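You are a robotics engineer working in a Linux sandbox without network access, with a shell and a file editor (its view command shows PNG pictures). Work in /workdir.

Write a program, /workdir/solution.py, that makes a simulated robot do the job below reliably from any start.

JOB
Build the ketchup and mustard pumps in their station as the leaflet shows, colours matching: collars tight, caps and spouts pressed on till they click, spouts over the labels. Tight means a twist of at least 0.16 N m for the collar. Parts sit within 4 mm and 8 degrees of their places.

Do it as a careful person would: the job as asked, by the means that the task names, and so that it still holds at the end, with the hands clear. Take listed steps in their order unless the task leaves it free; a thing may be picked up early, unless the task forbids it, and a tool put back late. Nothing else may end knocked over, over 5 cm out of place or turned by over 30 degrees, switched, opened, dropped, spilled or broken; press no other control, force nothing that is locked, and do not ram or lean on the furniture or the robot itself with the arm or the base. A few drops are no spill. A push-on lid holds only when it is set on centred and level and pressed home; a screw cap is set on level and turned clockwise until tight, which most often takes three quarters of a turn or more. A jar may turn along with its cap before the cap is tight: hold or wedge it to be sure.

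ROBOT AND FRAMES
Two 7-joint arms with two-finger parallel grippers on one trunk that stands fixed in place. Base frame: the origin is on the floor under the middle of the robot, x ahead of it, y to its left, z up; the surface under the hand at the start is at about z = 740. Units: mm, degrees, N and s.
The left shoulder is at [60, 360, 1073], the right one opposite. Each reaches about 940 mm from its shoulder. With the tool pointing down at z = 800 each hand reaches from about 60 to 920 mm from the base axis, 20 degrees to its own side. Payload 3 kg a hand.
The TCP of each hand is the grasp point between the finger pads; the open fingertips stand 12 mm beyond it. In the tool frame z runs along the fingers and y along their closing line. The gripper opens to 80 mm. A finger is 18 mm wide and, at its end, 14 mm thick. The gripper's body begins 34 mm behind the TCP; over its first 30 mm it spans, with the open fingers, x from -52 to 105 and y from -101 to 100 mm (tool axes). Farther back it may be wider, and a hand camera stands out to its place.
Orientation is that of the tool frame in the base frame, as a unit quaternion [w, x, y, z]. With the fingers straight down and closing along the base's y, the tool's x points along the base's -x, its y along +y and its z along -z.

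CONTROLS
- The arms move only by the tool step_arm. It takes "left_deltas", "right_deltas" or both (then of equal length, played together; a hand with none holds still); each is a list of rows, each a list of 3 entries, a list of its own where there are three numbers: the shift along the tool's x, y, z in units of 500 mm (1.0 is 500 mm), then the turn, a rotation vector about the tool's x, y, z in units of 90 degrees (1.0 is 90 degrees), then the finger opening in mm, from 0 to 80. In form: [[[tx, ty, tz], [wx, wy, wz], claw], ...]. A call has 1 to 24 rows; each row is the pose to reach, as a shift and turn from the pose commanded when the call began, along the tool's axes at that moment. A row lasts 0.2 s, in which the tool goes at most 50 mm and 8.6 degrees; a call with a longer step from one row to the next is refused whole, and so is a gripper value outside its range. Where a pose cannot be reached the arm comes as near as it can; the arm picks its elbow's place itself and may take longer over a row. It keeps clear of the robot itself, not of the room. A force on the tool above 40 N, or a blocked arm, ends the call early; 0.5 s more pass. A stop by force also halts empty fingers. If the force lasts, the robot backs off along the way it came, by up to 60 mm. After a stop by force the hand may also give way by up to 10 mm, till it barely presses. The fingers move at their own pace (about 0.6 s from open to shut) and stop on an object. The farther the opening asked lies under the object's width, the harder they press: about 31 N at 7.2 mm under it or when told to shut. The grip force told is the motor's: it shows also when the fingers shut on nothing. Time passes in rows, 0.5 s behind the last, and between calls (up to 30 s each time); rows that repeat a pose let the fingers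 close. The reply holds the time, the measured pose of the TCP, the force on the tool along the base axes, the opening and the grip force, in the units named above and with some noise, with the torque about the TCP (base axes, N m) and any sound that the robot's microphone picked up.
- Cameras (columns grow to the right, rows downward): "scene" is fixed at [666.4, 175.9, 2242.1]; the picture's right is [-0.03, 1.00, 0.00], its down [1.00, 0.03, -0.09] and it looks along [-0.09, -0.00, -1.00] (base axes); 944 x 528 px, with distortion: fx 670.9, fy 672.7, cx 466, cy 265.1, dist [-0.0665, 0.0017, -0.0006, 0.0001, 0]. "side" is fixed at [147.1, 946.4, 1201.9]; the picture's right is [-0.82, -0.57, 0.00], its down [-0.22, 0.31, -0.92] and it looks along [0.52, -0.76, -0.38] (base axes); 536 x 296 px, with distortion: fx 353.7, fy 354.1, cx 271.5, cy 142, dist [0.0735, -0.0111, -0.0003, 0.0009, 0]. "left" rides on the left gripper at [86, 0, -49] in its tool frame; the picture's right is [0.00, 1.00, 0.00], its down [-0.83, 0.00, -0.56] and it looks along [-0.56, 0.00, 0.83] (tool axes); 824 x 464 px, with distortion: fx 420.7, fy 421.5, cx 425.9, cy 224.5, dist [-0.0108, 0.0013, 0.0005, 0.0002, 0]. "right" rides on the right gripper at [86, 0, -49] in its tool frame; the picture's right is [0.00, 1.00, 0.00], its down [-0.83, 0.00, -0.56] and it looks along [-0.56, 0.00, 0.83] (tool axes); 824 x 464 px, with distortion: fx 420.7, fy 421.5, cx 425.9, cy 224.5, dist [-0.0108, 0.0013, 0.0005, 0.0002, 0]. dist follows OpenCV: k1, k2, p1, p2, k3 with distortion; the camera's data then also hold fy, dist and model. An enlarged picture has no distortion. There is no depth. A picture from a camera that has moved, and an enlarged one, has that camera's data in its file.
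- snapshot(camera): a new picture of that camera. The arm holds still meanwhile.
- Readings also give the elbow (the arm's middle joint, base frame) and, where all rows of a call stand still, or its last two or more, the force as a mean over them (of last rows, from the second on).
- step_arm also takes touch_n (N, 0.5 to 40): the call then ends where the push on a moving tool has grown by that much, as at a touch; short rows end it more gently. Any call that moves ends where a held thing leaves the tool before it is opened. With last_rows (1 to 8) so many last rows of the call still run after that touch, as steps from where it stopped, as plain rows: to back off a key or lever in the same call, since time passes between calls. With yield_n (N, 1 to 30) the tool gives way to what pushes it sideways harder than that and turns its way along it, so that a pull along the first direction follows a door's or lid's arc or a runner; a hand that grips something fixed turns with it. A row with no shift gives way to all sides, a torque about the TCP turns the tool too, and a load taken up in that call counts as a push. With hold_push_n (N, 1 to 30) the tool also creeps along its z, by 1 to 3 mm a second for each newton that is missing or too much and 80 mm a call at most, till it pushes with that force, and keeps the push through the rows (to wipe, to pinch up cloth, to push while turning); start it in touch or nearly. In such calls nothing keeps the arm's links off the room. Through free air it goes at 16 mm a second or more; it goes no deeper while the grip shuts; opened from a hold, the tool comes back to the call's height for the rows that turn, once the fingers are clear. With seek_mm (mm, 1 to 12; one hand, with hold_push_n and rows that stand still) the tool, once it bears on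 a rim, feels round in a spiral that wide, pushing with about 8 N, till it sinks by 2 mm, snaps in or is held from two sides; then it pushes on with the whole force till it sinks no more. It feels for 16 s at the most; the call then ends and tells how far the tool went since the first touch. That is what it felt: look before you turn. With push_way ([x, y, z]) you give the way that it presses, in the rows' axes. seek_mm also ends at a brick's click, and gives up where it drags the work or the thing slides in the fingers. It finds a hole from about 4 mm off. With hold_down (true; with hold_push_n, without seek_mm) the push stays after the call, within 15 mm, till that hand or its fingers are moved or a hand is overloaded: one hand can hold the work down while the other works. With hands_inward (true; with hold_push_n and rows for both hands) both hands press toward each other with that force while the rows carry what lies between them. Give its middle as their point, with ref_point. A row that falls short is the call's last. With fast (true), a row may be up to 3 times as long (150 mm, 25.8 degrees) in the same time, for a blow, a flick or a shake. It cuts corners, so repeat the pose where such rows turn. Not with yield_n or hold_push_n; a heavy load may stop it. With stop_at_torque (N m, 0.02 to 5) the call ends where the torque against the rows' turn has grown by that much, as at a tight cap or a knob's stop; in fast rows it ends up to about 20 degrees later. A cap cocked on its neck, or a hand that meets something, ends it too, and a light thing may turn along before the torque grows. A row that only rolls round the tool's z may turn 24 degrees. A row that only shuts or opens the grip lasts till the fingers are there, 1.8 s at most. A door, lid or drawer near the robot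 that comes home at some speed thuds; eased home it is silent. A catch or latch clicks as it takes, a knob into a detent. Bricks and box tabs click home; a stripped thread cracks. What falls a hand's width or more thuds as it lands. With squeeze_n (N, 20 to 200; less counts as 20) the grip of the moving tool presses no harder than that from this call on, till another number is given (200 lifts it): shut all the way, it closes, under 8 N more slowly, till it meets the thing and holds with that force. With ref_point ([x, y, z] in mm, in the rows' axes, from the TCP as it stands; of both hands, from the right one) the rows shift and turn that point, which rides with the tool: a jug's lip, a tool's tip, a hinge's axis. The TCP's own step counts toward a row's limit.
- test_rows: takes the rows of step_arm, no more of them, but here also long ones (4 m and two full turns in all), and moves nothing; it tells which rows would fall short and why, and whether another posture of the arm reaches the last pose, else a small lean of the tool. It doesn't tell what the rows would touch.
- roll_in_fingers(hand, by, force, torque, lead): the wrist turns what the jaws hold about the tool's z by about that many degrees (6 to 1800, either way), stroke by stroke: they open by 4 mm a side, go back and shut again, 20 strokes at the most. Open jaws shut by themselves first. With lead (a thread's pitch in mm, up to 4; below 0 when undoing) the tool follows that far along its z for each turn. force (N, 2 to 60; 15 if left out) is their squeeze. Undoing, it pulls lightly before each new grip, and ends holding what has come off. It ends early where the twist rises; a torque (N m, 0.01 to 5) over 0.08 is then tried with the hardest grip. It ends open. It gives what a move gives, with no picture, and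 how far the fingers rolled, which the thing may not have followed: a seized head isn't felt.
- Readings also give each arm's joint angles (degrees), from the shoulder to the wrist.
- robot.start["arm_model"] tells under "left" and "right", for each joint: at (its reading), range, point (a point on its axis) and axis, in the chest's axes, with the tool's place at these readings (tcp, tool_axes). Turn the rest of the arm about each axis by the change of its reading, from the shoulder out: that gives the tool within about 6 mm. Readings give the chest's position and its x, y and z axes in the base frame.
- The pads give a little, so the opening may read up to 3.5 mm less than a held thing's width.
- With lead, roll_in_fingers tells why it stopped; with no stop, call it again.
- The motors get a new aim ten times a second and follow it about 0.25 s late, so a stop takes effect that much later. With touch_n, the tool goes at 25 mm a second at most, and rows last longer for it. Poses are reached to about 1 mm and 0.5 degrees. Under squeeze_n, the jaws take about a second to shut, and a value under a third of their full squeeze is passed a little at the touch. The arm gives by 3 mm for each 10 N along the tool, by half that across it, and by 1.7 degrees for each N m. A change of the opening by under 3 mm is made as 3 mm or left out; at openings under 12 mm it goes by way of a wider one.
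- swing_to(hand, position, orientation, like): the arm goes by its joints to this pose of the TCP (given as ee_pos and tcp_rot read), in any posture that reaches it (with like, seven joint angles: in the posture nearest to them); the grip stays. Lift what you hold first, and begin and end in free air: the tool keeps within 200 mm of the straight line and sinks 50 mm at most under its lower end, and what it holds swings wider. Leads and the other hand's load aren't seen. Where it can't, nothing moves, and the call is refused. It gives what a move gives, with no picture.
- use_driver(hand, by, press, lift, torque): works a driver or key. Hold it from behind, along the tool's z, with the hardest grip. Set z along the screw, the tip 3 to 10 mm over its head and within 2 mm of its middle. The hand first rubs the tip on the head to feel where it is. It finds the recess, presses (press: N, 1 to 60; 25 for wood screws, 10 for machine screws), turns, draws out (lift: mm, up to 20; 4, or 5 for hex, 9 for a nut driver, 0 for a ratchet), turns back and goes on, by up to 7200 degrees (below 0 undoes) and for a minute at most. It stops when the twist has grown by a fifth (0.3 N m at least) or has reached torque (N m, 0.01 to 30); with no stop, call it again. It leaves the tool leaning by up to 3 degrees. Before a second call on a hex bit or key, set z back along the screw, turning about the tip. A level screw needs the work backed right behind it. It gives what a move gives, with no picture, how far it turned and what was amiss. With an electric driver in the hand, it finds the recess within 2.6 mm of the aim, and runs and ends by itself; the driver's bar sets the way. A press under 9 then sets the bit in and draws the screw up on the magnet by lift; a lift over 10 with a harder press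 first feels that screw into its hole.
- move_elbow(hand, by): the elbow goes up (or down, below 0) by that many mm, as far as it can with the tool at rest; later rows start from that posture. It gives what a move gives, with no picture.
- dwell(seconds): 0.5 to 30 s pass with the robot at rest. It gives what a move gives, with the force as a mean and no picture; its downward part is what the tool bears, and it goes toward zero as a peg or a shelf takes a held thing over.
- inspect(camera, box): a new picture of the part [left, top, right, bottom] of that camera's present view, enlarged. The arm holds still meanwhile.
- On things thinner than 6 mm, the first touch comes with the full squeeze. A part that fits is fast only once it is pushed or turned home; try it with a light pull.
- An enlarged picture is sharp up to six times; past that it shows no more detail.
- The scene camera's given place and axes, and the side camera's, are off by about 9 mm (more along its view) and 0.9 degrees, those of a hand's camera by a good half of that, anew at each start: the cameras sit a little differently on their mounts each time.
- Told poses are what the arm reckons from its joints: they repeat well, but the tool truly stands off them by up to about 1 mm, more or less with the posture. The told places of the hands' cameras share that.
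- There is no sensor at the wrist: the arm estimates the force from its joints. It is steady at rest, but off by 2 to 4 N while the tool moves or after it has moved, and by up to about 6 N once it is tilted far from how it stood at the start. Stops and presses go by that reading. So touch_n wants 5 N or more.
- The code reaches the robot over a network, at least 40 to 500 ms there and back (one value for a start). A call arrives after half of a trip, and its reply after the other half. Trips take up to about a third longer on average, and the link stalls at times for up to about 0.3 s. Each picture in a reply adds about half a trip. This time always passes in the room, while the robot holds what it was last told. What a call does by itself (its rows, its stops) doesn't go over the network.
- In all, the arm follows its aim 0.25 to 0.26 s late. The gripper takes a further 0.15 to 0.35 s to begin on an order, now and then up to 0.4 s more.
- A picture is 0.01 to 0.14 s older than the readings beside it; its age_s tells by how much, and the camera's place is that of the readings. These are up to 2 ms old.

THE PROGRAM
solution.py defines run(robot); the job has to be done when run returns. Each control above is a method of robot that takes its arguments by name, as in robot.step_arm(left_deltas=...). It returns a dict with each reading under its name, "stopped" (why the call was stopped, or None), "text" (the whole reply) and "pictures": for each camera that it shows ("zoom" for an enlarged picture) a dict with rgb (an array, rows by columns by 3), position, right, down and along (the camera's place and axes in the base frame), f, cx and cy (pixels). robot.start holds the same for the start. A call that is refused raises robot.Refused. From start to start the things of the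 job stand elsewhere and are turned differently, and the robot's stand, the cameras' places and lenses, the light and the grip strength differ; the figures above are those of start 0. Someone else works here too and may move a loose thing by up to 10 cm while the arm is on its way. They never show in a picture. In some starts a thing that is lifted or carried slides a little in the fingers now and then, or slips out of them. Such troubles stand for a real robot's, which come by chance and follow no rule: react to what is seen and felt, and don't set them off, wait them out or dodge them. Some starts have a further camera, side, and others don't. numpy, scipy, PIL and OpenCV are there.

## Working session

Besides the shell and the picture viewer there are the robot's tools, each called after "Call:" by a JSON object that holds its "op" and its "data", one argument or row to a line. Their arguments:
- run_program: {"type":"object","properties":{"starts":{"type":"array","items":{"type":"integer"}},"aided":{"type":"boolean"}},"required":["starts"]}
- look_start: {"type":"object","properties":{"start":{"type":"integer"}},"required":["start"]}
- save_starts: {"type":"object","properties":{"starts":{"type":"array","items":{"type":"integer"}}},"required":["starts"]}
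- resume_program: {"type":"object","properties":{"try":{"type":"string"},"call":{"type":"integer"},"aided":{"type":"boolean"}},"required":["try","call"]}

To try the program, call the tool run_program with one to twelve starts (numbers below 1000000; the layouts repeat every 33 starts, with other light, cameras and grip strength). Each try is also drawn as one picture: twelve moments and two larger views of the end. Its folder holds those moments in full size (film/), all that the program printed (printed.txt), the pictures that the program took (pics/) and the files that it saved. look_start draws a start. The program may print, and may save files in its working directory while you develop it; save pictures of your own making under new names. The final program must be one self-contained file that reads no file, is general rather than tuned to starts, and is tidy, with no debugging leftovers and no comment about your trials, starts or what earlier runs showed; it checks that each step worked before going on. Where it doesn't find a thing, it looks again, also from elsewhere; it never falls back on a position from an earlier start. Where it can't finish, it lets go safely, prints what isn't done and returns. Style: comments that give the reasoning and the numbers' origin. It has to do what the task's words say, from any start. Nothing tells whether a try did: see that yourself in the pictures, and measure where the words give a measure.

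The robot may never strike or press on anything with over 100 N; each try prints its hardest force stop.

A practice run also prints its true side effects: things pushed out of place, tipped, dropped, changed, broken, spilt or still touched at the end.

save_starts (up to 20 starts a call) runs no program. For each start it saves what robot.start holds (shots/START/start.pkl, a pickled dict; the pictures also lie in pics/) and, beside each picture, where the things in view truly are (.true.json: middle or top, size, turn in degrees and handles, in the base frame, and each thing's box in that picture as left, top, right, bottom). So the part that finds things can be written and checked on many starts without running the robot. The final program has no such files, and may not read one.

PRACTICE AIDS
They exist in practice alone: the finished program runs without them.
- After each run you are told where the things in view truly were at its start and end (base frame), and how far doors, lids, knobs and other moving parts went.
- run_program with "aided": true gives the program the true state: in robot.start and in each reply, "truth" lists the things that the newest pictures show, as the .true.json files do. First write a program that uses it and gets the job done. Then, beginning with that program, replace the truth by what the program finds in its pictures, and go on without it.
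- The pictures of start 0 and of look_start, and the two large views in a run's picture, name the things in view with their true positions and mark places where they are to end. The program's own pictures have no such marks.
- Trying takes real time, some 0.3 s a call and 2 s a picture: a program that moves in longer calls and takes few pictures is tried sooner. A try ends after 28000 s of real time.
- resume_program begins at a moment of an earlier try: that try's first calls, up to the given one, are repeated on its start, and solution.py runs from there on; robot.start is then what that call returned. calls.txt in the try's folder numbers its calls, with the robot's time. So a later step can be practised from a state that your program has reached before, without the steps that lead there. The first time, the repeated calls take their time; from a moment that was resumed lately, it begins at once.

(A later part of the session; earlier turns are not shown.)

```bash
cd /workdir; cat src/a_geometry.py src/b_kinematics.py src/c_solids.py src/d_shapes.py
```

```text
import heapq
import re
from contextlib import suppress
from functools import cached_property, lru_cache
from itertools import cycle, product
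from types import SimpleNamespace

import cv2
import numpy as np
from scipy.ndimage import gaussian_filter, map_coordinates
from scipy.optimize import differential_evolution, least_squares, minimize
from scipy.spatial.transform import Rotation

# ----------------------------------------------------------------------------------------------
# Geometry. A pose is a 4 x 4 matrix in mm; angles are degrees unless a name says otherwise.
# ----------------------------------------------------------------------------------------------

X, Y, Z = np.eye(3)


def unit(v):
    v = np.asarray(v, float)
    return v / np.maximum(np.linalg.norm(v, axis=-1, keepdims=True), 1e-12)


def pose(rotation=np.eye(3), position=(0, 0, 0)):
    T = np.zeros(np.broadcast_shapes(np.shape(rotation)[:-2], np.shape(position)[:-1]) + (4, 4))
    T[..., :3, :3], T[..., :3, 3], T[..., 3, 3] = rotation, position, 1
    return T


def shift(*offset):
    return pose(position=offset if len(offset) == 3 else offset[0])


def spin(axis, radians):
    """Rotation matrices about one unit axis (Rodrigues' formula)."""
    K = np.array([[0, -axis[2], axis[1]], [axis[2], 0, -axis[0]], [-axis[1], axis[0], 0]])
    radians = np.asarray(radians, float)[..., None, None]
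    return np.eye(3) + np.sin(radians) * K + (1 - np.cos(radians)) * (K @ K)


def turn(axis, degrees, about=(0, 0, 0)):
    R = spin(unit(axis), np.radians(degrees))
    return pose(R, about - R @ about)


def back(T, mm):
    return T @ shift(0, 0, -mm)


def up(T, mm):
    return shift(0, 0, mm) @ T


def inverse(T):
    R = np.swapaxes(T[..., :3, :3], -1, -2)
    return pose(R, -(R @ T[..., :3, 3:])[..., 0])


def apply(T, points):
    return np.asarray(points, float) @ T[:3, :3].T + T[:3, 3]


def rotation_vector(T):
    return cv2.Rodrigues(np.ascontiguousarray(T[:3, :3]))[0][:, 0]


def twist(vector, position=(0, 0, 0)):
    """The pose with this rotation vector (radians) and position."""
    return pose(cv2.Rodrigues(np.array(vector, float))[0], position)


def angle_between(a, b):
    return np.degrees(np.arccos(np.clip(np.sum(unit(a) * unit(b), -1), -1, 1)))


def apart(A, B):
    """Distance and angle between two poses."""
    return np.linalg.norm(A[:3, 3] - B[:3, 3]), np.degrees(np.linalg.norm(rotation_vector(inverse(A) @ B)))


def between(A, B, step_mm, step_degrees):
    """Evenly spaced poses on the straight way from A (left out) to B."""
    distance, angle = apart(A, B)
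    count = int(max(1, np.ceil(distance / step_mm), np.ceil(angle / step_degrees)))
    D = inverse(A) @ B
    return [A @ twist(rotation_vector(D) * k / count, D[:3, 3] * k / count) for k in range(1, count + 1)]


def aligned(T, direction):
    """T turned about its origin, by the shortest way, until its z axis has that direction."""
    axis = np.cross(T[:3, 2], direction)
    axis = axis if np.linalg.norm(axis) > 1e-9 else T[:3, 0]
    return turn(axis, angle_between(T[:3, 2], direction), T[:3, 3]) @ T


def heading(vector):
    return np.degrees(np.arctan2(vector[1], vector[0]))


def wrap(degrees):
    return (degrees + 180) % 360 - 180


# Fingers down, closing along the base's y, the camera on the robot's side.
DOWN = pose(np.diag([-1.0, 1.0, -1.0]))


def leaning(position, azimuth, lean):
    """Tool pose whose wrist leans towards that azimuth; a positive lean raises the camera's side."""
    return shift(position) @ turn(Z, azimuth) @ turn(Y, lean) @ DOWN
# ----------------------------------------------------------------------------------------------
# Arm kinematics, from the model that the robot gives. Joint angles are radians here.
# ----------------------------------------------------------------------------------------------


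def swept_angle(axis, a, b):
    """The turn about the axis that brings a towards b."""
    return np.arctan2(np.cross(a, b) @ axis, np.sum(a * b, -1) - (a @ axis) * (b @ axis))


def turns_for(axis, vector, onto, value):
    """Both turns of the vector about the axis after which its part along `onto` has that value."""
    fixed = (vector @ axis) * (axis @ onto)
    a, b = vector @ onto - fixed, np.cross(axis, vector) @ onto
    with np.errstate(invalid="ignore", divide="ignore"):
        spread = np.arccos((value - fixed) / np.hypot(a, b))
    return np.arctan2(b, a) + np.stack([spread, -spread])


def rotated(R, v):
    return (R @ v[..., None])[..., 0]


class Chain:
    def __init__(self, start, side):
        model = start["arm_model"][side]
        chest = pose(np.array(start["chest axes"]).T, start["chest position"])
        self.zero = np.radians(model["at"])
        self.low, self.high = np.radians(model["range"]).T
        self.points = apply(chest, model["point"])
        self.axes = unit(np.array(model["axis"]) @ chest[:3, :3].T)
        self.tool = chest @ pose(Rotation.from_matrix(np.array(model["tool_axes"]).T).as_matrix(), model["tcp"])
        self.wrist = apply(inverse(self.tool), self.points[4])
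        self.length = np.linalg.norm(np.diff(self.points[[0, 3, 4]], axis=0), axis=1).sum()

    def forward(self, q):
        """Tool pose, and each joint's point and axis, for one posture or an array of them."""
        T, points, axes = pose(position=np.zeros(q.shape[:-1] + (3,))), [], []
        for i, (point, axis) in enumerate(zip(self.points, self.axes)):
            points.append(T[..., :3, :3] @ point + T[..., :3, 3])
            axes.append(T[..., :3, :3] @ axis)
            R = spin(axis, q[..., i] - self.zero[i])
            T = T @ pose(R, point - R @ point)
        return T @ self.tool, np.stack(points, -2), np.stack(axes, -2)

    def drift(self, q, offsets):
        """The motion from the told to the true tool pose, if the joints' zeros are off by these milliradians."""
        return self.forward(q + offsets / 1000)[0] @ inverse(self.forward(q)[0])

    def spine(self, q):
        """Points inside the links, from the elbow by the wrist to the last joint's housing."""
        T, points, _ = self.forward(q)
        return np.vstack([np.linspace(points[3], points[4], 4), apply(T, self.wrist[2] * Z)])

    def overreach(self, T):
        """By how much the arm is too short for a pose, or for each of an array of them."""
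        shoulder = inverse(T)[..., :3, :] @ np.r_[self.points[0], 1]
        beside = np.linalg.norm(shoulder[..., :2], axis=-1) - np.linalg.norm(self.wrist[:2])
        return np.hypot(beside, shoulder[..., 2] - self.wrist[2]) - (self.length - 3)

    def room(self, q):
        """Degrees left to the nearest joint limit."""
        return np.degrees(np.minimum(q - self.low, self.high - q).min(-1))

    def postures(self, T):
        """Postures that reach T, the most comfortable first.

        With the last joint chosen the rest is closed form: the shoulder-to-wrist distance gives the
        elbow, the shoulder's place as seen from the hand gives the wrist, and what is left of the
        rotation gives the three shoulder joints.
        """
        axes, shoulder, elbow, wrist, flange = self.axes, *self.points[[0, 3, 4, 6]]
        motion = T @ inverse(self.tool)
        t7 = np.arange(self.low[6], self.high[6], np.radians(3)) - self.zero[6]
        seen = spin(axes[6], t7) @ (apply(inverse(motion), shoulder) - flange) + flange - wrist
        fore, upper = wrist - elbow, shoulder - elbow
        t4 = turns_for(axes[3], fore, upper, (fore @ fore + upper @ upper - np.sum(seen ** 2, -1)) / 2)
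        t4 = np.fmax(*np.radians(wrap(np.degrees(t4 + self.zero[3])))) - self.zero[3]
        unbent = spin(axes[3], -t4) @ upper - fore
        t6 = turns_for(axes[5], seen, axes[4], unbent @ axes[4])
        t5 = swept_angle(axes[4], rotated(spin(axes[5], t6), seen), unbent)
        outer = spin(axes[3], t4) @ spin(axes[4], t5) @ spin(axes[5], t6) @ spin(axes[6], t7)
        inner = motion[:3, :3] @ np.swapaxes(outer, -1, -2)
        t2 = turns_for(axes[1], axes[2], axes[0], inner @ axes[2] @ axes[0])
        t1 = swept_angle(axes[0], spin(axes[1], t2) @ axes[2], inner @ axes[2])
        t3 = swept_angle(axes[2], axes[1], rotated(spin(axes[1], -t2) @ spin(axes[0], -t1), inner @ axes[1]))
        q = np.stack(np.broadcast_arrays(t1, t2, t3, t4, t5, t6, t7), -1).reshape(-1, 7) + self.zero
        q = q[np.isfinite(q).all(1)]
        q = (q - self.low) % (2 * np.pi) + self.low
        # Keep to the family of postures with the upper arm ahead of the trunk and the wrist unflipped:
        # between these the joints have short ways.
        q = q[(self.room(q) > 4) & (np.abs(q[:, [0, 2, 4]]) < np.radians([115, 115, 135])).all(1)]
        return q[np.argsort(self.strain(q))]

    def strain(self, q):
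        """Grows with a swung-out elbow, a twisted forearm, a stretched arm and joints near their ends."""
        degrees = np.degrees(q)
        near_end = np.maximum(0, 1 - np.degrees(np.minimum(q - self.low, self.high - q)) / 25)
        stretched = np.maximum(0, 1 - (degrees[..., 3] - 27) / 30)
        return np.sum((degrees[..., [0, 2, 4]] / [110, 110, 130]) ** 2, -1) + 3 * np.sum(near_end ** 2, -1) + 2 * stretched ** 2

    def follow(self, q, poses):
        """The postures on a way of closely spaced poses, as far as the joints can go with room to spare."""
        postures = []
        for T in poses:
            for _ in range(12):
                F, points, axes = self.forward(q)
                # 300 mm weigh as much as one radian.
                error = np.r_[(T[:3, 3] - F[:3, 3]) / 300, rotation_vector(T @ inverse(F))]
                if np.linalg.norm(error) < 1e-3:
                    break
                J = np.vstack([np.cross(axes, F[:3, 3] - points).T / 300, axes.T])
                q = q + J.T @ np.linalg.solve(J @ J.T + 1e-3 * np.eye(6), error)
            # At 27 degrees the elbow is stretched out.
            if np.linalg.norm(error) > 2e-3 or self.room(q) < 4 or q[3] < np.radians(32):
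                break
            postures.append(q)
        return postures
# ----------------------------------------------------------------------------------------------
# Solids. Every shape is a few convex pieces; a piece is a stack of rings of corner points.
# ----------------------------------------------------------------------------------------------


def circle(centre, axis, radius, count=32):
    axis = unit(axis)
    u = unit(np.cross(Y if abs(axis[0]) > 0.9 else X, axis))
    return centre + radius * spin(axis, np.arange(count) * 2 * np.pi / count) @ u


def lathe(*profile, at=(0, 0)):
    """A round piece along z, from pairs of height and radius."""
    return np.array([circle(np.array([*at, z]), Z, radius) for z, radius in profile])


def slab(*profile):
    """A four-sided piece along z, from triples of height, x range and y range."""
    return np.array([[[x[0], y[0], z], [x[1], y[0], z], [x[1], y[1], z], [x[0], y[1], z]] for z, x, y in profile], float)


def box(x, y, z):
    return slab((z[0], x, y), (z[1], x, y))


def pipe(path, radius):
    """The pieces of a tube along a line of points."""
    path = np.array(path, float)
    ways = unit(np.diff(path, axis=0))
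    rings = [circle(p, way, radius, 16) for p, way in zip(path, [ways[0], *(ways[:-1] + ways[1:]), ways[-1]])]
    return [np.array(pair) for pair in zip(rings, rings[1:])]


def bounding_planes(piece):
    """Sixteen planes round the piece and one at each end, as rows of normal and offset."""
    axis = unit(np.cross(piece[0, 1] - piece[0, 0], piece[0, 2] - piece[0, 1]))
    axis = axis * np.sign(axis @ (piece[-1].mean(0) - piece[0].mean(0)))
    outward = spin(axis, np.arange(16) * np.pi / 8) @ unit(piece[0, 1] - piece[0, 0])
    first, last = (piece[0] @ outward.T).max(0), (piece[-1] @ outward.T).max(0)
    length = axis @ (piece[-1].mean(0) - piece[0].mean(0))
    taper = (last - first) / length * (len(piece) == 2)
    normals = np.vstack([unit(outward - taper[:, None] * axis), axis, -axis])
    return np.c_[normals, -(piece.reshape(-1, 3) @ normals.T).max(0)]


def evenly(line, spacing):
    """Points along a line of points, no farther apart than the spacing."""
    way = np.r_[0, np.cumsum(np.linalg.norm(np.diff(line, axis=0), axis=1))]
    steps = np.linspace(0, way[-1], int(np.ceil(way[-1] / spacing)) + 1)
    return np.stack([np.interp(steps, way, column) for column in line.T], 1)


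class Solid:
    def __init__(self, *pieces, planes=None):
        self.pieces = pieces
        self.planes = np.array([bounding_planes(p) for p in pieces]).reshape(-1, 18, 4) if planes is None else planes
        self.low = np.array([p.min((0, 1)) for p in pieces]).reshape(-1, 3)
        self.high = np.array([p.max((0, 1)) for p in pieces]).reshape(-1, 3)

    def at(self, T):
        return Solid(*(apply(T, p) for p in self.pieces), planes=self.planes @ inverse(T))

    def __add__(self, other):
        return Solid(*self.pieces, *other.pieces, planes=np.concatenate([self.planes, other.planes]))

    def skin(self, spacing):
        """Points all over the surface."""
        points = []
        for piece in self.pieces:
            ends = piece[[0, -1]].mean(1, keepdims=True) + 0 * piece[:1]
            rings = np.concatenate([ends[:1], piece, ends[1:]])
            for a, b in zip(rings, rings[1:]):
                for t in np.linspace(0, 1, int(np.linalg.norm(b - a, axis=1).max() / spacing) + 2):
                    ring = a + t * (b - a)
                    edges = zip(ring, np.roll(ring, 1, 0)) if len(ring) == 4 else [[*ring, ring[0]]]
                    points += [evenly(np.array(edge), spacing) for edge in edges]
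        points = np.vstack(points)
        # Where points crowd, the outermost one of each small cell is enough.
        points = points[np.argsort(-np.linalg.norm(points - points.mean(0), axis=1))]
        return points[np.unique(np.round(points / (0.7 * spacing)), axis=0, return_index=True)[1]]

    def near(self, low, high):
        return self.planes[(self.low < high).all(1) & (self.high > low).all(1)]

    def distances(self, points, reach=12):
        """How far each point lies outside the solid (below 0: inside), up to `reach`."""
        planes = self.near(points.min(0) - reach, points.max(0) + reach)
        if not len(planes):
            return np.full(len(points), float(reach))
        return np.minimum((planes[..., :3] @ points.T + planes[..., 3:]).max(1).min(0), reach)

    def hides(self, eye, points, slack=0.0):
        """Whether the line of sight to each point passes through a piece that is grown by `slack`."""
        planes = self.near(np.minimum(points.min(0), eye) - slack, np.maximum(points.max(0), eye) + slack)
        start = (planes[..., :3] @ eye + planes[..., 3] - slack)[..., None]
        rate = planes[..., :3] @ (points - eye).T + 1e-9
        crossing = -start / rate
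        enters, leaves = np.where(rate < 0, crossing, 0).max(1), np.where(rate > 0, crossing, 1).min(1)
        return (np.maximum(enters, 0) < np.minimum(leaves, 1)).any(0)


@lru_cache(64)
def fingers(opening):
    """The task gives the fingertips; behind the pads the pictures show the fingers flaring outward."""
    inner = opening / 2
    tip = box((-9, 9), (inner, inner + 14), (-7, 12))
    root = slab((-35, (-11, 11), (inner, inner + 27)), (-22, (-11, 11), (inner, inner + 27)))
    flare = slab((-22, (-11, 11), (inner, inner + 26)), (-7, (-9.5, 9.5), (inner, inner + 15)))
    return Solid(*(piece * [1, side, 1] for piece in (tip, root, flare) for side in (1, -1)))


# The hand behind the fingers, as the other hand's camera shows it: palm, plug box, camera, its stalk,
# flange, and the knob and cable beside the flange.
HAND = Solid(slab((-100, (-31, 31), (-102, 102)), (-34, (-19, 19), (-102, 102))),
             box((-53, -20), (-18, 18), (-78, -38)),
             apply(shift(93, 0, -60) @ turn(Y, -34), box((-14, 14), (-14, 14), (-14, 14))),
             *pipe([(25, 0, -92), (90, 0, -62)], 6),
             lathe((-160, 46), (-100, 46)),
             box((-22, 22), (-92, 92), (-138, -100)))
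# ----------------------------------------------------------------------------------------------
# The things of the job, as measured in enlarged pictures. A part's z is up when it is built in.
# ----------------------------------------------------------------------------------------------

TABLE = 740
COLOURS = ("red", "yellow")

# The station's origin is the middle of its top; the labels are on its -y side.
STATION_TOP = TABLE + 95
WELLS = {"red": -66, "yellow": 66}
STATION = Solid(box((-132, 132), (-62, -50), (-95, 0)), box((-132, 132), (50, 62), (-95, 0)),
                *(box(x, (-50, 50), (-95, 0)) for x in ((-132, -116), (-16, 16), (116, 132))))

# The left rack, from the middle of its plate's top; the right one is its mirror image.
RACK_TOP = TABLE + 8
RACK_PLATE = box((-140, 140), (-120, 120), (-8, 0))
RACK_FITTINGS = [box((19, 131), (y - 2.5, y + 2.5), (0, 89)) for y in (-3.5, 101.5)] + [
    lathe((0, radius), (height, radius), at=at) for at, radius, height in
    (((-105, -80), 8.5, 4), ((-45, -80), 8.5, 4), ((25, -75.5), 6.5, 16), ((95, -75.5), 17, 10), ((-45, 69.5), 11, 12))]

# A pump body's origin is the middle of its plate's top. Both necks end 18 mm above it.
BARREL, OUTLET, NECK = shift(0, 17, 0), shift(0, -33, 0), 18


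class Kind:
    """A kind of part.

    shown: the solid that shows its shade; steel: the bare steel on a coloured part.
    grips: the round places to grip it by, as place of the axis, width, lowest and highest z.
    spins: the turns about z that change its outline; alike: poses with nearly the same outline, and
    marks: points on necks and holes that tell these apart.
    """

    def __init__(self, name, shown, grips, steel=Solid(), spins=(0,), alike=(), marks=np.zeros((1, 3))):
        self.name, self.shown, self.steel, self.solid, self.grips = name, shown, steel, shown + steel, grips
        self.spins, self.alike, self.marks = spins, alike, marks
        self.middle, self.skin, self.round = (shown.low[0] + shown.high[0]) / 2, self.solid.skin(8), len(spins) == 1


def rod(radius, low, high, at=(0, 0)):
    return lathe((low, radius), (high, radius), at=at)


def mouth(radius, z, at=(0, 0)):
    return circle(np.array([*at, z]), Z, radius, 6)


BODY = Kind("body",
            Solid(box((-56, 56), (-56, 56), (-4, 0)), slab((-11, (-47, 47), (-47, 47)), (-4, (-49.5, 49.5), (-49.5, 49.5)))),
            [((0, 17), 31, 0, 18), ((0, 17), 30, -85, -11)],
            Solid(rod(15.5, 0, NECK, (0, 17)), rod(11.5, 0, NECK, (0, -33)), rod(15, -85, -11, (0, 17)),
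                  *pipe([(0, -33, -11), (0, -33, -62), (0, 3, -77)], 4.5)),
            spins=(0, 22, 45, 67),
            alike=[turn(Z, spin) @ turn(X, flip, (0, 0, -2)) for spin in (0, 90, 180, 270) for flip in (0, 180)][1:],
            marks=np.vstack([mouth(12, NECK, (0, 17)), mouth(9.5, NECK, (0, -33)), mouth(8, -50, (0, 17)), mouth(8, -80, (0, 17))]))
BALL = Kind("ball", Solid(lathe(*((7 * np.sin(a), 7 * np.cos(a)) for a in np.radians(np.arange(-80, 81, 20))))), [((0, 0), 14, -2.5, 2.5)])
SPRING = Kind("spring", Solid(rod(10.75, -35, 35)), [((0, 0), 21.5, -33, 33)])
PLUNGER = Kind("plunger", Solid(rod(5, 13.5, 75), rod(11.75, 0, 13.5)), [((0, 0), 10, 14, 74), ((0, 0), 23.5, 1, 13)])
COLLAR = Kind("collar", Solid(rod(21, 0, 18)), [((0, 0), 42, 0, 18)], alike=[turn(X, 180, (0, 0, 9))], marks=mouth(2, 18.3))
CAP = Kind("cap", Solid(lathe((0, 18), (18.5, 18), (20.3, 13), (21.5, 7), (22, 1))), [((0, 0), 36, 0, 18)],
           alike=[turn(X, 180, (0, 0, 10))], marks=mouth(2, -0.3))
SPOUT = Kind("spout",
             Solid(lathe((0, 15), (19.5, 15), (25.5, 8.5)),
                   *pipe([(0, 0, 25), (0, 0, 38), (0, -2.5, 43), (0, -8, 45.3), (0, -53, 43.3), (0, -58.5, 40), (0, -62.4, 31)], 5)),
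             [((0, 0), 30, 0, 19.5)], spins=range(0, 360, 30))

# The leaflet's stand, from the middle of its foot: a tent whose front leans back by 27 degrees.
LEAFLET = Solid(slab((0, (-98, 98), (-212, 212)), (285, (45, 60), (-212, 212))))
```

```bash
cd /workdir; cat src/e_views.py src/f_fitting.py src/g_finding.py
```

```text
# ----------------------------------------------------------------------------------------------
# Pictures. Only the hand cameras are used: they come close, and they can be calibrated.
# ----------------------------------------------------------------------------------------------

CAMERA = shift(86, 0, -49) @ pose(np.array([[0, 1, 0], [-0.829, 0, -0.559], [-0.559, 0, 0.829]]).T)


def ramp(values, low, high):
    return np.clip((values - low) / (high - low), 0, 1)


class View:
    def __init__(self, picture, arm, hands):
        self.K = np.array([[picture["f"], 0, picture["cx"]], [0, picture.get("fy", picture["f"]), picture["cy"]], [0, 0, 1]])
        rgb = np.ascontiguousarray(picture["rgb"])
        self.size = rgb.shape[1::-1]
        maps = cv2.initUndistortRectifyMap(self.K, np.array(picture.get("dist", np.zeros(5))), None, self.K, self.size, cv2.CV_32FC1)
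        self.rgb = cv2.remap(rgb, *maps, cv2.INTER_CUBIC, borderMode=cv2.BORDER_REPLICATE)
        self.arm, self.posture, self.told_tool, self.hands, self.shades = arm, arm.posture, arm.told, hands, {}
        told = pose(np.array([picture[axis] for axis in ("right", "down", "along")]).T, picture["position"])
        self.on_mount = inverse(arm.told @ CAMERA) @ told
        self.place()

    def place(self):
        """Sets the camera's pose by the arm's calibration."""
        self.tool = self.arm.chain.drift(self.posture, self.arm.offsets) @ self.told_tool
        self.pose = self.tool @ self.arm.camera @ self.on_mount
        self.eye, self.P = self.pose[:3, 3], self.K @ inverse(self.pose)[:3]

    def project(self, points):
        """Pixels and depths."""
        p = points @ self.P[:, :3].T + self.P[:, 3]
        return p[..., :2] / np.maximum(p[..., 2:], 1), p[..., 2]

    def covers(self, pixels, border=3):
        return ((pixels > border) & (pixels < np.array(self.size) - 1 - border)).all(-1)

    def rays(self, pixels):
        """Directions through the pixels, per mm of depth."""
        return np.concatenate([pixels, np.ones_like(pixels[..., :1])], -1) @ (self.pose[:3, :3] @ np.linalg.inv(self.K)).T

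    def shade(self, name, place):
        """How surely each pixel shows red, yellow, the table's blue, dark, an edge, or steel near that place (1 to 255)."""
        per_mm = np.clip(round(2 * self.K[0, 0] / np.linalg.norm(place - self.eye)) / 2, 1, 6) if name == "steel" else 0
        if (name, per_mm) not in self.shades:
            r, g, b = cv2.split(cv2.GaussianBlur(self.rgb.astype(np.float32), (0, 0), 0.8))
            # Ratios hold in any light; the 12 grey levels quiet the grain in dark places.
            bright = np.maximum(np.maximum(r, g), b) + 12
            if name == "red":
                sure = ramp((r - np.maximum(g, b) - 0.9 * np.maximum(g - b, 0)) / bright, 0.04, 0.38)
            elif name == "yellow":
                sure = ramp((np.minimum(r, g) - b - 0.9 * np.maximum(r - g, 0)) / bright, 0.05, 0.27)
            elif name == "blue":
                sure = ramp((b - r) / bright, 0.0, 0.2)
            elif name == "dark":
                sure = ramp(-bright, -160, -20)
            elif name == "edge":
                slope = np.hypot(cv2.Sobel(g, -1, 1, 0), cv2.Sobel(g, -1, 0, 1)) / 8
                sure = ramp(slope / (cv2.blur(g, (7, 7)) + 30), 0.012, 0.05)
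            else:
                # Steel is a patch of fine glints, above the grain. Closing fills the gaps between a
                # spring's coils; opening then wipes out the thin lines that other things' edges leave.
                fine = np.abs(r - cv2.GaussianBlur(r, (0, 0), max(1.2, 0.6 * per_mm))) / (cv2.blur(r, (9, 9)) + 30)
                sure = ramp(fine - 3 * np.median(fine), 0.005, 0.025)
                for operation, mm in (cv2.MORPH_CLOSE, 5), (cv2.MORPH_OPEN, 7):
                    sure = cv2.morphologyEx(sure, operation, cv2.getStructuringElement(cv2.MORPH_ELLIPSE, (int(mm * per_mm) | 1,) * 2))
            self.shades[name, per_mm] = (1 + 254 * sure).astype(np.uint8)
        return self.shades[name, per_mm]


def lookup(image, pixels):
    return cv2.remap(image, pixels.astype(np.float32), None, cv2.INTER_LINEAR, borderMode=cv2.BORDER_REPLICATE).astype(np.float32)


class Grid:
    """Cells in a box over the table."""

    def __init__(self, low, high, cell):
        self.low, self.cell = np.array(low, float), cell
        self.shape = tuple(((np.array(high) - low) // cell).astype(int) + 1)

    def places(self, cells):
        return self.low[:np.shape(cells)[-1]] + self.cell * np.asarray(cells)

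    def cells(self, places):
        return np.round((places - self.low[:np.shape(places)[-1]]) / self.cell).astype(np.int32)

    def layer(self, view, image, z, known):
        """The image as thrown on the level z; 0 where the view doesn't reach or something known is in the way."""
        H = view.P @ [[0, self.cell, self.low[0]], [self.cell, 0, self.low[1]], [0, 0, z], [0, 0, 1]]
        layer = cv2.warpPerspective(image, H, self.shape[1::-1], flags=cv2.INTER_NEAREST | cv2.WARP_INVERSE_MAP)
        layer[H[2, 0] * np.arange(self.shape[1]) + H[2, 1] * np.arange(self.shape[0])[:, None] < -H[2, 2]] = 0
        for piece in (view.hands + known).pieces:
            corners = piece.reshape(-1, 3) - view.eye
            level = z - view.eye[2]
            if corners[:, 2].max() > level + 1:
                shadow = view.eye[:2] + corners[:, :2] * level / np.clip(corners[:, 2:], level, -5)
                cv2.fillConvexPoly(layer, cv2.convexHull(self.cells(shadow)[:, ::-1].copy()), 0)
        return layer

    def vote(self, views, shade, known=Solid()):
        """The shade's mean (0 to 1) in each cell over the views that see it; half of that if one view alone does."""
        total, count = np.zeros(self.shape, np.uint16), np.zeros(self.shape, np.uint8)
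        for view in views:
            below = view.eye + view.pose[:3, 2] * (view.eye[2] - TABLE) / max(-view.pose[2, 2], 0.5)
            for k in range(self.shape[2]):
                layer = self.layer(view, view.shade(shade, below), self.low[2] + k * self.cell, known)
                total[..., k] += layer
                count[..., k] += layer > 0
        return total / (np.float32(255) * np.maximum(count, 2))
# ----------------------------------------------------------------------------------------------
# Fitting a shape to pictures: its outline is drawn onto the border of its shade.
# ----------------------------------------------------------------------------------------------


def outline(view, solid, spacing):
    """Points on the solid's silhouette, and the outward directions there in the picture."""
    points, outward, owners, hulls = [], [], [], []
    for k, piece in enumerate(solid.pieces):
        corners = piece.reshape(-1, 3)
        pixels = view.project(corners)[0]
        ring = cv2.convexHull(pixels.astype(np.float32), returnPoints=False)[:, 0]
        corners, pixels = corners[np.r_[ring, ring[0]]], pixels[np.r_[ring, ring[0]]]
        normals = unit(np.diff(pixels, axis=0)[:, ::-1] * [1, -1])
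        way = np.r_[0, np.cumsum(np.linalg.norm(np.diff(corners, axis=0), axis=1))]
        steps = np.arange(spacing / 2, way[-1], spacing)
        points.append(np.stack([np.interp(steps, way, column) for column in corners.T], 1))
        outward.append(normals[np.searchsorted(way, steps) - 1])
        owners += [k] * len(steps)
        hulls.append((normals, np.sum(normals * pixels[:-1], 1)))
    points, outward = np.vstack(points), np.vstack(outward)
    pixels, depths = view.project(points)
    beside = pixels + outward * (view.K[0, 0] / np.maximum(depths, 1))[:, None]
    covered = [((beside @ normals.T - offsets).max(1) < 0) & (np.array(owners) != k) for k, (normals, offsets) in enumerate(hulls)]
    keep = ~np.any(covered, 0) & view.covers(pixels) & (depths > 20)
    return points[keep], outward[keep]


def borders(view, shade, points, outward, reach):
    """For each point the border of the shade within `reach` mm: a plane through the eye, and how clear it is."""
    pixels, depths = view.project(points)
    per_mm = view.K[0, 0] / depths[:, None]
    step = np.maximum(reach * per_mm / 10, 0.5)
    offsets = np.arange(-13, 14)
    line = lookup(view.shade(shade, points[0]), pixels[:, None] + (offsets * step)[..., None] * outward[:, None]) / 255
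    # A border is a fall of the shade over six steps; of two borders the nearer one counts for more.
    fall = line[:, :-6] - line[:, 6:]
    best = np.argmax(fall * np.exp(-(offsets[3:-3] * step / per_mm / reach) ** 2), 1)[:, None]
    drops = np.take_along_axis(np.maximum(-np.diff(line), 0), best + np.arange(6), 1) + 1e-6
    found = offsets[0] + best + 0.5 + (drops @ np.arange(6) / drops.sum(1))[:, None]
    planes = np.c_[outward, -np.sum(outward * (pixels + found * step * outward), 1)] @ view.P
    return planes / np.linalg.norm(planes[:, :3], axis=1, keepdims=True), ramp(np.take_along_axis(fall, best, 1)[:, 0], 0.15, 0.5)


def leeway(shifts, turns, frame=np.eye(4)):
    """How far a pose may be off, in mm along and degrees about the frame's axes, as weights."""
    weights = np.zeros((6, 6))
    weights[:3, :3] = frame[:3, :3].T / np.broadcast_to(shifts, 3)[:, None]
    weights[3:, 3:] = frame[:3, :3].T / np.radians(np.broadcast_to(turns, 3))[:, None]
    return weights


def fit(kind, shade, T, views, weights, reaches=(8, 5, 3, 2), known=Solid()):
    """The pose near T that suits the views best, and the share of its outline that the views confirm."""
    first, share = T, 0.0
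    spacing = np.ptp(np.r_[kind.shown.low, kind.shown.high], axis=0).max() / 20
    views = [view for view in views if view.covers(view.project(apply(T, kind.middle))[0], -0.2 * view.size[1])]
    for reach in reaches:
        shown, steel, sights = kind.shown.at(T), kind.steel.at(T), []
        for view in views:
            points, outward = outline(view, shown, spacing)
            if len(points):
                clear = ~(view.hands.hides(view.eye, points, 1.5) | known.hides(view.eye, points, -0.5) | steel.hides(view.eye, points, 1))
                if clear.sum() > 3:
                    sights.append((view, apply(inverse(T), points[clear]), outward[clear]))
        if not sights:
            return first, 0.0
        own = np.vstack([points for _, points, _ in sights])
        for _ in range(2):
            planes, clarity = map(np.concatenate, zip(*(borders(view, shade, apply(T, points), outward, reach) for view, points, outward in sights)))
            for _ in range(3):
                points, centre = apply(T, own), apply(T, kind.middle)
                errors = np.sum(planes[:, :3] * points, 1) + planes[:, 3]
                # Neighbouring points err alike, so each is trusted to 1 mm only; strays count less and less.
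                trust = np.sqrt(clarity) / (1 + (errors / (0.4 * reach)) ** 2)
                A = np.c_[planes[:, :3], np.cross(points - centre, planes[:, :3])] * trust[:, None]
                gone = np.r_[centre - apply(first, kind.middle), rotation_vector(T @ inverse(first))]
                change = -np.linalg.solve(A.T @ A + weights.T @ weights, A.T @ (trust * errors) + weights.T @ weights @ gone)
                T = shift(centre + change[:3]) @ twist(change[3:]) @ shift(-centre) @ T
        share = np.sum(clarity * ramp(-np.abs(errors), -1.8, -0.8)) / (len(errors) + 10)
    return T, share


def rested(kind, T, doubt):
    """A fitted pose as the part can rest: upright if it leans by no more than the doubt, and not in the table."""
    if angle_between(T[:3, 2], Z * np.sign(T[2, 2])) < doubt:
        T = aligned(T @ shift(kind.middle), Z * np.sign(T[2, 2])) @ shift(-kind.middle)
    return up(T, max(0, TABLE - apply(T, kind.skin)[:, 2].min()))


def marks_seen(kind, shade, T, views, known):
    """From 1 if the part's bare marks show as gaps in its shade, to -1 if the shade covers them."""
    marks, shown, values = apply(T, kind.marks), kind.shown.at(T), []
    for view in views:
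        pixels = view.project(marks)[0]
        beyond = marks + 150 * unit(marks - view.eye)
        telling = view.covers(pixels) & shown.hides(view.eye, beyond, -1) & ~(shown + view.hands + known).hides(view.eye, marks)
        lit = ramp(lookup(view.rgb, pixels[None])[0].max(1), 30, 70)
        values.append((1 - lit * lookup(view.shade(shade, marks[0]), pixels[None])[0] / 127)[telling])
    return np.concatenate(values).sum() / (sum(map(len, values)) + len(marks))


def roundness(views, centres, known):
    """How sharp a border runs round the outline of a ball at each of these places, which lie close together.

    A polished ball has no shade of its own. Soft shadows change as much just outside the outline as across it.
    """
    scores, middle = [np.zeros(len(centres))], centres.mean(0)
    for view in views:
        ring = circle(np.zeros(3), middle - view.eye, 1)
        rim = middle + 7 * ring
        clear = view.covers(view.project(rim)[0], 12) & ~view.hands.hides(view.eye, rim, 2) & ~known.hides(view.eye, rim, -1)
        if clear.sum() > 20:
            step = max(0.6, np.linalg.norm(middle - view.eye) / view.K[0, 0])
            inner, outer, far = (lookup(view.rgb, view.project(centres[:, None] + (7 + k * step) * ring[clear])[0]) for k in (-1, 1, 3))
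            contrast = np.abs(inner - outer).sum(-1) - np.abs(outer - far).sum(-1)
            scores.append(np.clip(contrast / (outer.sum(-1) + 60) / 0.12, -0.3, 1).mean(1))
    return np.sum(scores, 0) / max(len(scores) - 1, 2)


def fit_ball(centre, views, known, reach):
    """The best place for a ball on the same level, and its roundness."""
    for span in reach, reach / 6:
        centres = centre + np.mgrid[-1:1:17j, -1:1:17j, 0:1].reshape(3, -1).T * span
        scores = roundness(views, centres, known)
        centre = centres[np.argmax(scores)]
    return shift(centre), scores.max()
# ----------------------------------------------------------------------------------------------
# Finding things without a guess.
# ----------------------------------------------------------------------------------------------


def match_drawing(layer, grid, points, signs, yaws):
    """The place and yaw at which the layer is brightest under the drawing's points of sign +1 and darkest
    under those of sign -1, and that contrast."""
    weights = signs / np.where(signs > 0, np.sum(signs > 0), np.sum(signs < 0))
    half = int(np.linalg.norm(points, axis=1).max() / grid.cell) + 1
    soft = np.pad(cv2.GaussianBlur(layer, (0, 0), 4 / grid.cell), half)
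    trials = []
    for yaw in yaws:
        stencil = np.zeros((2 * half + 1,) * 2, np.float32)
        np.add.at(stencil, tuple(np.round(points @ turn(Z, yaw)[:2, :2].T / grid.cell).astype(int).T + half), weights)
        _, value, _, cell = cv2.minMaxLoc(cv2.matchTemplate(soft, stencil, cv2.TM_CCORR))
        trials.append((value, *grid.places(cell[::-1]), yaw))

    def contrast(guess):
        cells = (points @ turn(Z, guess[2])[:2, :2].T + guess[:2] - grid.low[:2]) / grid.cell
        return map_coordinates(layer, cells.T, order=1) @ weights

    guess = np.array(max(trials)[1:])
    best = minimize(lambda g: -contrast(g), guess, method="Nelder-Mead",
                    options=dict(initial_simplex=guess + np.vstack([np.zeros(3), np.diag([3, 3, 1.5])]), xatol=0.02))
    return shift(*best.x[:2], grid.low[2]) @ turn(Z, best.x[2]), -best.fun


def frames(*rectangles):
    """Points round rectangles that are given by x and y range, sign last; and each point's sign."""
    lines = [evenly(box(x, y, (0, 0))[0, [0, 1, 2, 3, 0], :2], 3) for x, y, _ in rectangles]
    return np.vstack(lines), np.repeat([r[2] for r in rectangles], [len(line) for line in lines])


def level(views, shade, low, high, z, cell=2, known=Solid()):
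    """One level of votes, and its grid."""
    grid = Grid((*low[:2], z), (*high[:2], z), cell)
    return grid.vote(views, shade, known)[..., 0], grid


def find_station(views, low, high, known=Solid()):
    """The station by the edges of its rim, turned so that the labels fit; None if it doesn't show."""
    drawing = frames(((-132, 132), (-62, 62), 1), ((-116, -16), (-50, 50), 1), ((16, 116), (-50, 50), 1),
                     ((-126, 126), (-56, 56), -1), ((-7, 7), (-50, 50), -1), ((-140, 140), (-70, 70), -1))
    T, contrast = match_drawing(*level(views, "edge", low, high, STATION_TOP, 1.5, known), *drawing, range(0, 180, 3))

    def labels_seen(T):
        seen = 0
        for colour, x in WELLS.items():
            points = apply(T, np.mgrid[x - 35:x + 35:8j, -62:-61, -55:-30:4j].reshape(3, -1).T)
            for view in views:
                pixels = view.project(points)[0]
                if apply(inverse(T), view.eye)[1] < -62:
                    seen += np.sum(lookup(view.shade(colour, points[0]), pixels[None])[0] * view.covers(pixels))
        return seen

    return max(T, T @ turn(Z, 180), key=labels_seen) if contrast > 0.3 else None


def find_furniture(views, low, high):
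    """The table's extent, and the solid of all that stands on and round it for good.

    The racks and the leaflet stand out against the table's blue. A can and a pan take up its far
    corners, and there may be a wall behind any edge but the near one.
    """
    blue, grid = level(views, "blue", low, high, TABLE)
    labels = cv2.connectedComponents(cv2.morphologyEx((blue > 0.5).astype(np.uint8), cv2.MORPH_OPEN, np.ones((3, 3))))[1]
    top = grid.places(np.argwhere(np.isin(labels, np.flatnonzero(np.bincount(labels.flat) > 2000)[1:])))
    low, high = np.percentile(top, [0.2, 99.8], axis=0)

    def footprint(z, length, width, x, y):
        blue, grid = level(views, "blue", (x[0], y[0]), (x[1], y[1]), z)
        drawing = frames(*(((-length / 2 - d, length / 2 + d), (-width / 2 - d, width / 2 + d), np.sign(d)) for d in (-40, -8, -2, 2, 8)))
        return match_drawing(blue, grid, *drawing, range(-45, 45, 3))[0]

    rack = [RACK_PLATE, *RACK_FITTINGS]
    furniture = LEAFLET.at(footprint(TABLE, 192, 420, (high[0] - 300, high[0]), (low[1], high[1])))
    for side, y in (1, (0, high[1])), (-1, (low[1], 50)):
        furniture += Solid(*(piece * [1, side, 1] for piece in rack)).at(footprint(RACK_TOP, 280, 240, (low[0], high[0] - 150), y))
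    far = (high[0] - 190, high[0])
    return low, high, furniture + Solid(box(far, (low[1], low[1] + 200), (TABLE, TABLE + 160)),
                                        box(far, (high[1] - 235, high[1]), (TABLE, TABLE + 110)),
                                        box((high[0], 2000), (-2000, 2000), (0, 2000)),
                                        box((low[0], 2000), (-2000, low[1] - 10), (0, 2000)),
                                        box((low[0], 2000), (high[1] + 10, 2000), (0, TABLE + 200)))


def guesses(kind, votes, grid, count):
    """Different poses in which the kind fills voted cells and has empty ones round it: the best upright
    one, then the best of any turn."""
    # The votes are compared with the part's own cells, both blurred so that a rough turn will do.
    own = Grid(kind.shown.low.min(0) - 12, kind.shown.high.max(0) + 12, grid.cell)
    places = own.places(np.argwhere(np.ones(own.shape)))
    ideal = gaussian_filter(ramp(-kind.shown.distances(places), -2, 2).reshape(own.shape), 1.2).ravel()
    chance = ideal * np.linalg.norm(places - kind.middle, axis=1) ** (3 if kind is BODY else 1.5)
    sample = np.random.default_rng(0).choice(len(places), 100, replace=False, p=chance / chance.sum())
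    places, ideal = places[sample], ideal[sample, None].astype(np.float32)
    margin = 100 // grid.cell
    blurred = np.pad(gaussian_filter(ramp(votes, 0.55, 0.85), 1.2), margin)
    strides = np.array(blurred.strides) // blurred.itemsize
    cells = np.argwhere(votes > 0.65)
    crowding = gaussian_filter(votes * (votes > 0.65), (25 if kind is BODY else 3) / grid.cell, mode="constant")[tuple(cells.T)]
    cells = cells[np.argsort(-crowding)[:4000:4 if kind is BODY else 3]]
    # Directions spread evenly over the sphere by the golden angle; the body's plate is alike on both sides.
    ups = 300 if kind is BODY else 100
    tilts = [np.eye(4)] + [turn(Z, 137.5 * k) @ turn(Y, np.degrees(np.arccos(1 - (2 * k + 1) / ups))) for k in range(ups)]
    turns = [tilt @ turn(Z, spin) @ shift(-kind.middle) for tilt in tilts[:ups // 2 if kind is BODY else None] for spin in kind.spins]
    starts, scores = (cells + margin) @ strides, []
    for R in turns:
        excess = blurred.ravel()[starts + (np.round(apply(R, places) / grid.cell).astype(int) @ strides)[:, None]] - ideal
        # Where few views meet, the votes are fatter than the part; too little weighs more than too much.
        scores.append(np.exp(-np.mean(np.maximum(0.3 * excess, -excess) ** 2, 0) / np.mean(ideal ** 2)))
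    scores, chosen = np.array(scores), []
    tips = np.array([apply(R, [kind.middle + 30 * Z, kind.shown.pieces[-1].mean((0, 1))]) for R in turns])
    while len(chosen) < count and scores.any():
        among = scores if chosen else scores[:len(kind.spins)]
        r, c = np.unravel_index(np.argmax(among), among.shape)
        chosen.append(shift(grid.places(cells[c])) @ turns[r])
        close = np.linalg.norm(cells - cells[c], axis=1) * grid.cell < 20
        scores[:, close] *= np.where(np.linalg.norm(tips - tips[r], axis=2).max(1) < 15, 0, 0.95)[:, None]
    return chosen


def right_way_round(kind, shade, T, views, known):
    """Of the poses that have nearly this outline, the one whose marks show best; and its share."""
    rivals = [fit(kind, shade, T @ other, views, leeway(30, 40), (6, 4, 3, 2), known) for other in (np.eye(4), *kind.alike)]
    return max(rivals, key=lambda rival: rival[1] + 0.4 * marks_seen(kind, shade, rival[0], views, known) * bool(kind.alike)
               - (not has_room(kind, rival[0], known)))


def has_room(kind, T, known):
    """Whether the pose leaves all else in peace, within the errors of a far view."""
    cores = np.array([piece.mean((0, 1)) for piece in kind.solid.pieces])
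    return known.distances(apply(T, cores)).min() > -1 and known.distances(apply(T, kind.skin)).min() > -6


def find_parts(wanted, shade, views, grid, known):
    """Poses for the wanted kinds of one shade, as far as they show: triples of kind, pose and share.

    A small part fits into the cells of a larger one, so each round takes its finds out of the votes.
    """
    votes, wanted, found = grid.vote(views, shade, known), list(wanted), []
    for least in (0.5, 0.42, 0.35) if shade == "steel" else (0.78, 0.65, 0.5):
        cells = np.argwhere(votes > 0.3)
        votes[tuple(cells[distances_in_lots(known, grid.places(cells)) < 2].T)] = 0
        trials = [(kind, *fit(kind, shade, T, views, leeway(30, 40), (20, 20, 14, 8, 5, 3) if kind is BODY else (10, 8, 5, 3), known))
                  for kind in dict.fromkeys(wanted) for T in guesses(kind, votes, grid, 5)]
        # Most parts stand upright, and a squat one may have been fitted on its side.
        trials += [(kind, *fit(kind, shade, shift(apply(T, kind.middle) - kind.middle), views, leeway(30, 10), (6, 4, 3), known))
                   for kind, T, share in trials if kind in (COLLAR, CAP) and share > 0.5 and T[2, 2] < 0.98]
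        for kind, T, share in sorted(trials, key=lambda trial: -trial[2]):
            if kind in wanted and share > least - 0.1 and known.distances(apply(T, [kind.middle]))[0] > 0:
                T, share = right_way_round(kind, shade, T, views, known)
                if share > least and has_room(kind, T, known):
                    wanted.remove(kind)
                    found.append((kind, T, share))
                    known += kind.solid.at(T)
    return found


def distances_in_lots(solid, points):
    return np.concatenate([np.zeros(0)] + [solid.distances(points[k:k + 2000]) for k in range(0, len(points), 2000)])


def find_balls(count, views, low, high, known):
    """Poses and roundness of balls that rest on the table, a rack, the station or a pump's plate."""
    trials = []
    for floor in TABLE, RACK_TOP, STATION_TOP, STATION_TOP + 5:
        edges, grid = level(views, "edge", low, high, floor + 7, 2, known)
        blobs = cv2.GaussianBlur(edges, (0, 0), 2) - cv2.GaussianBlur(edges, (0, 0), 6)
        peaks = grid.places(np.argwhere((blobs == cv2.dilate(blobs, np.ones((5, 5)))) & (blobs > 0.08)))
        for x, y in peaks:
            centre = np.array([x, y, floor + 7])
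            above, below = known.distances(np.array([centre, centre - 9 * Z]))
            if above > 4 and below < 0:
                trials.append(fit_ball(centre, views, known, 5))
    found = []
    for T, score in sorted(trials, key=lambda trial: -trial[1]):
        if len(found) < count and score > 0.1 and known.distances(T[None, :3, 3])[0] > 5:
            found.append((BALL, T, score))
            known += BALL.solid.at(T)
    return found
```

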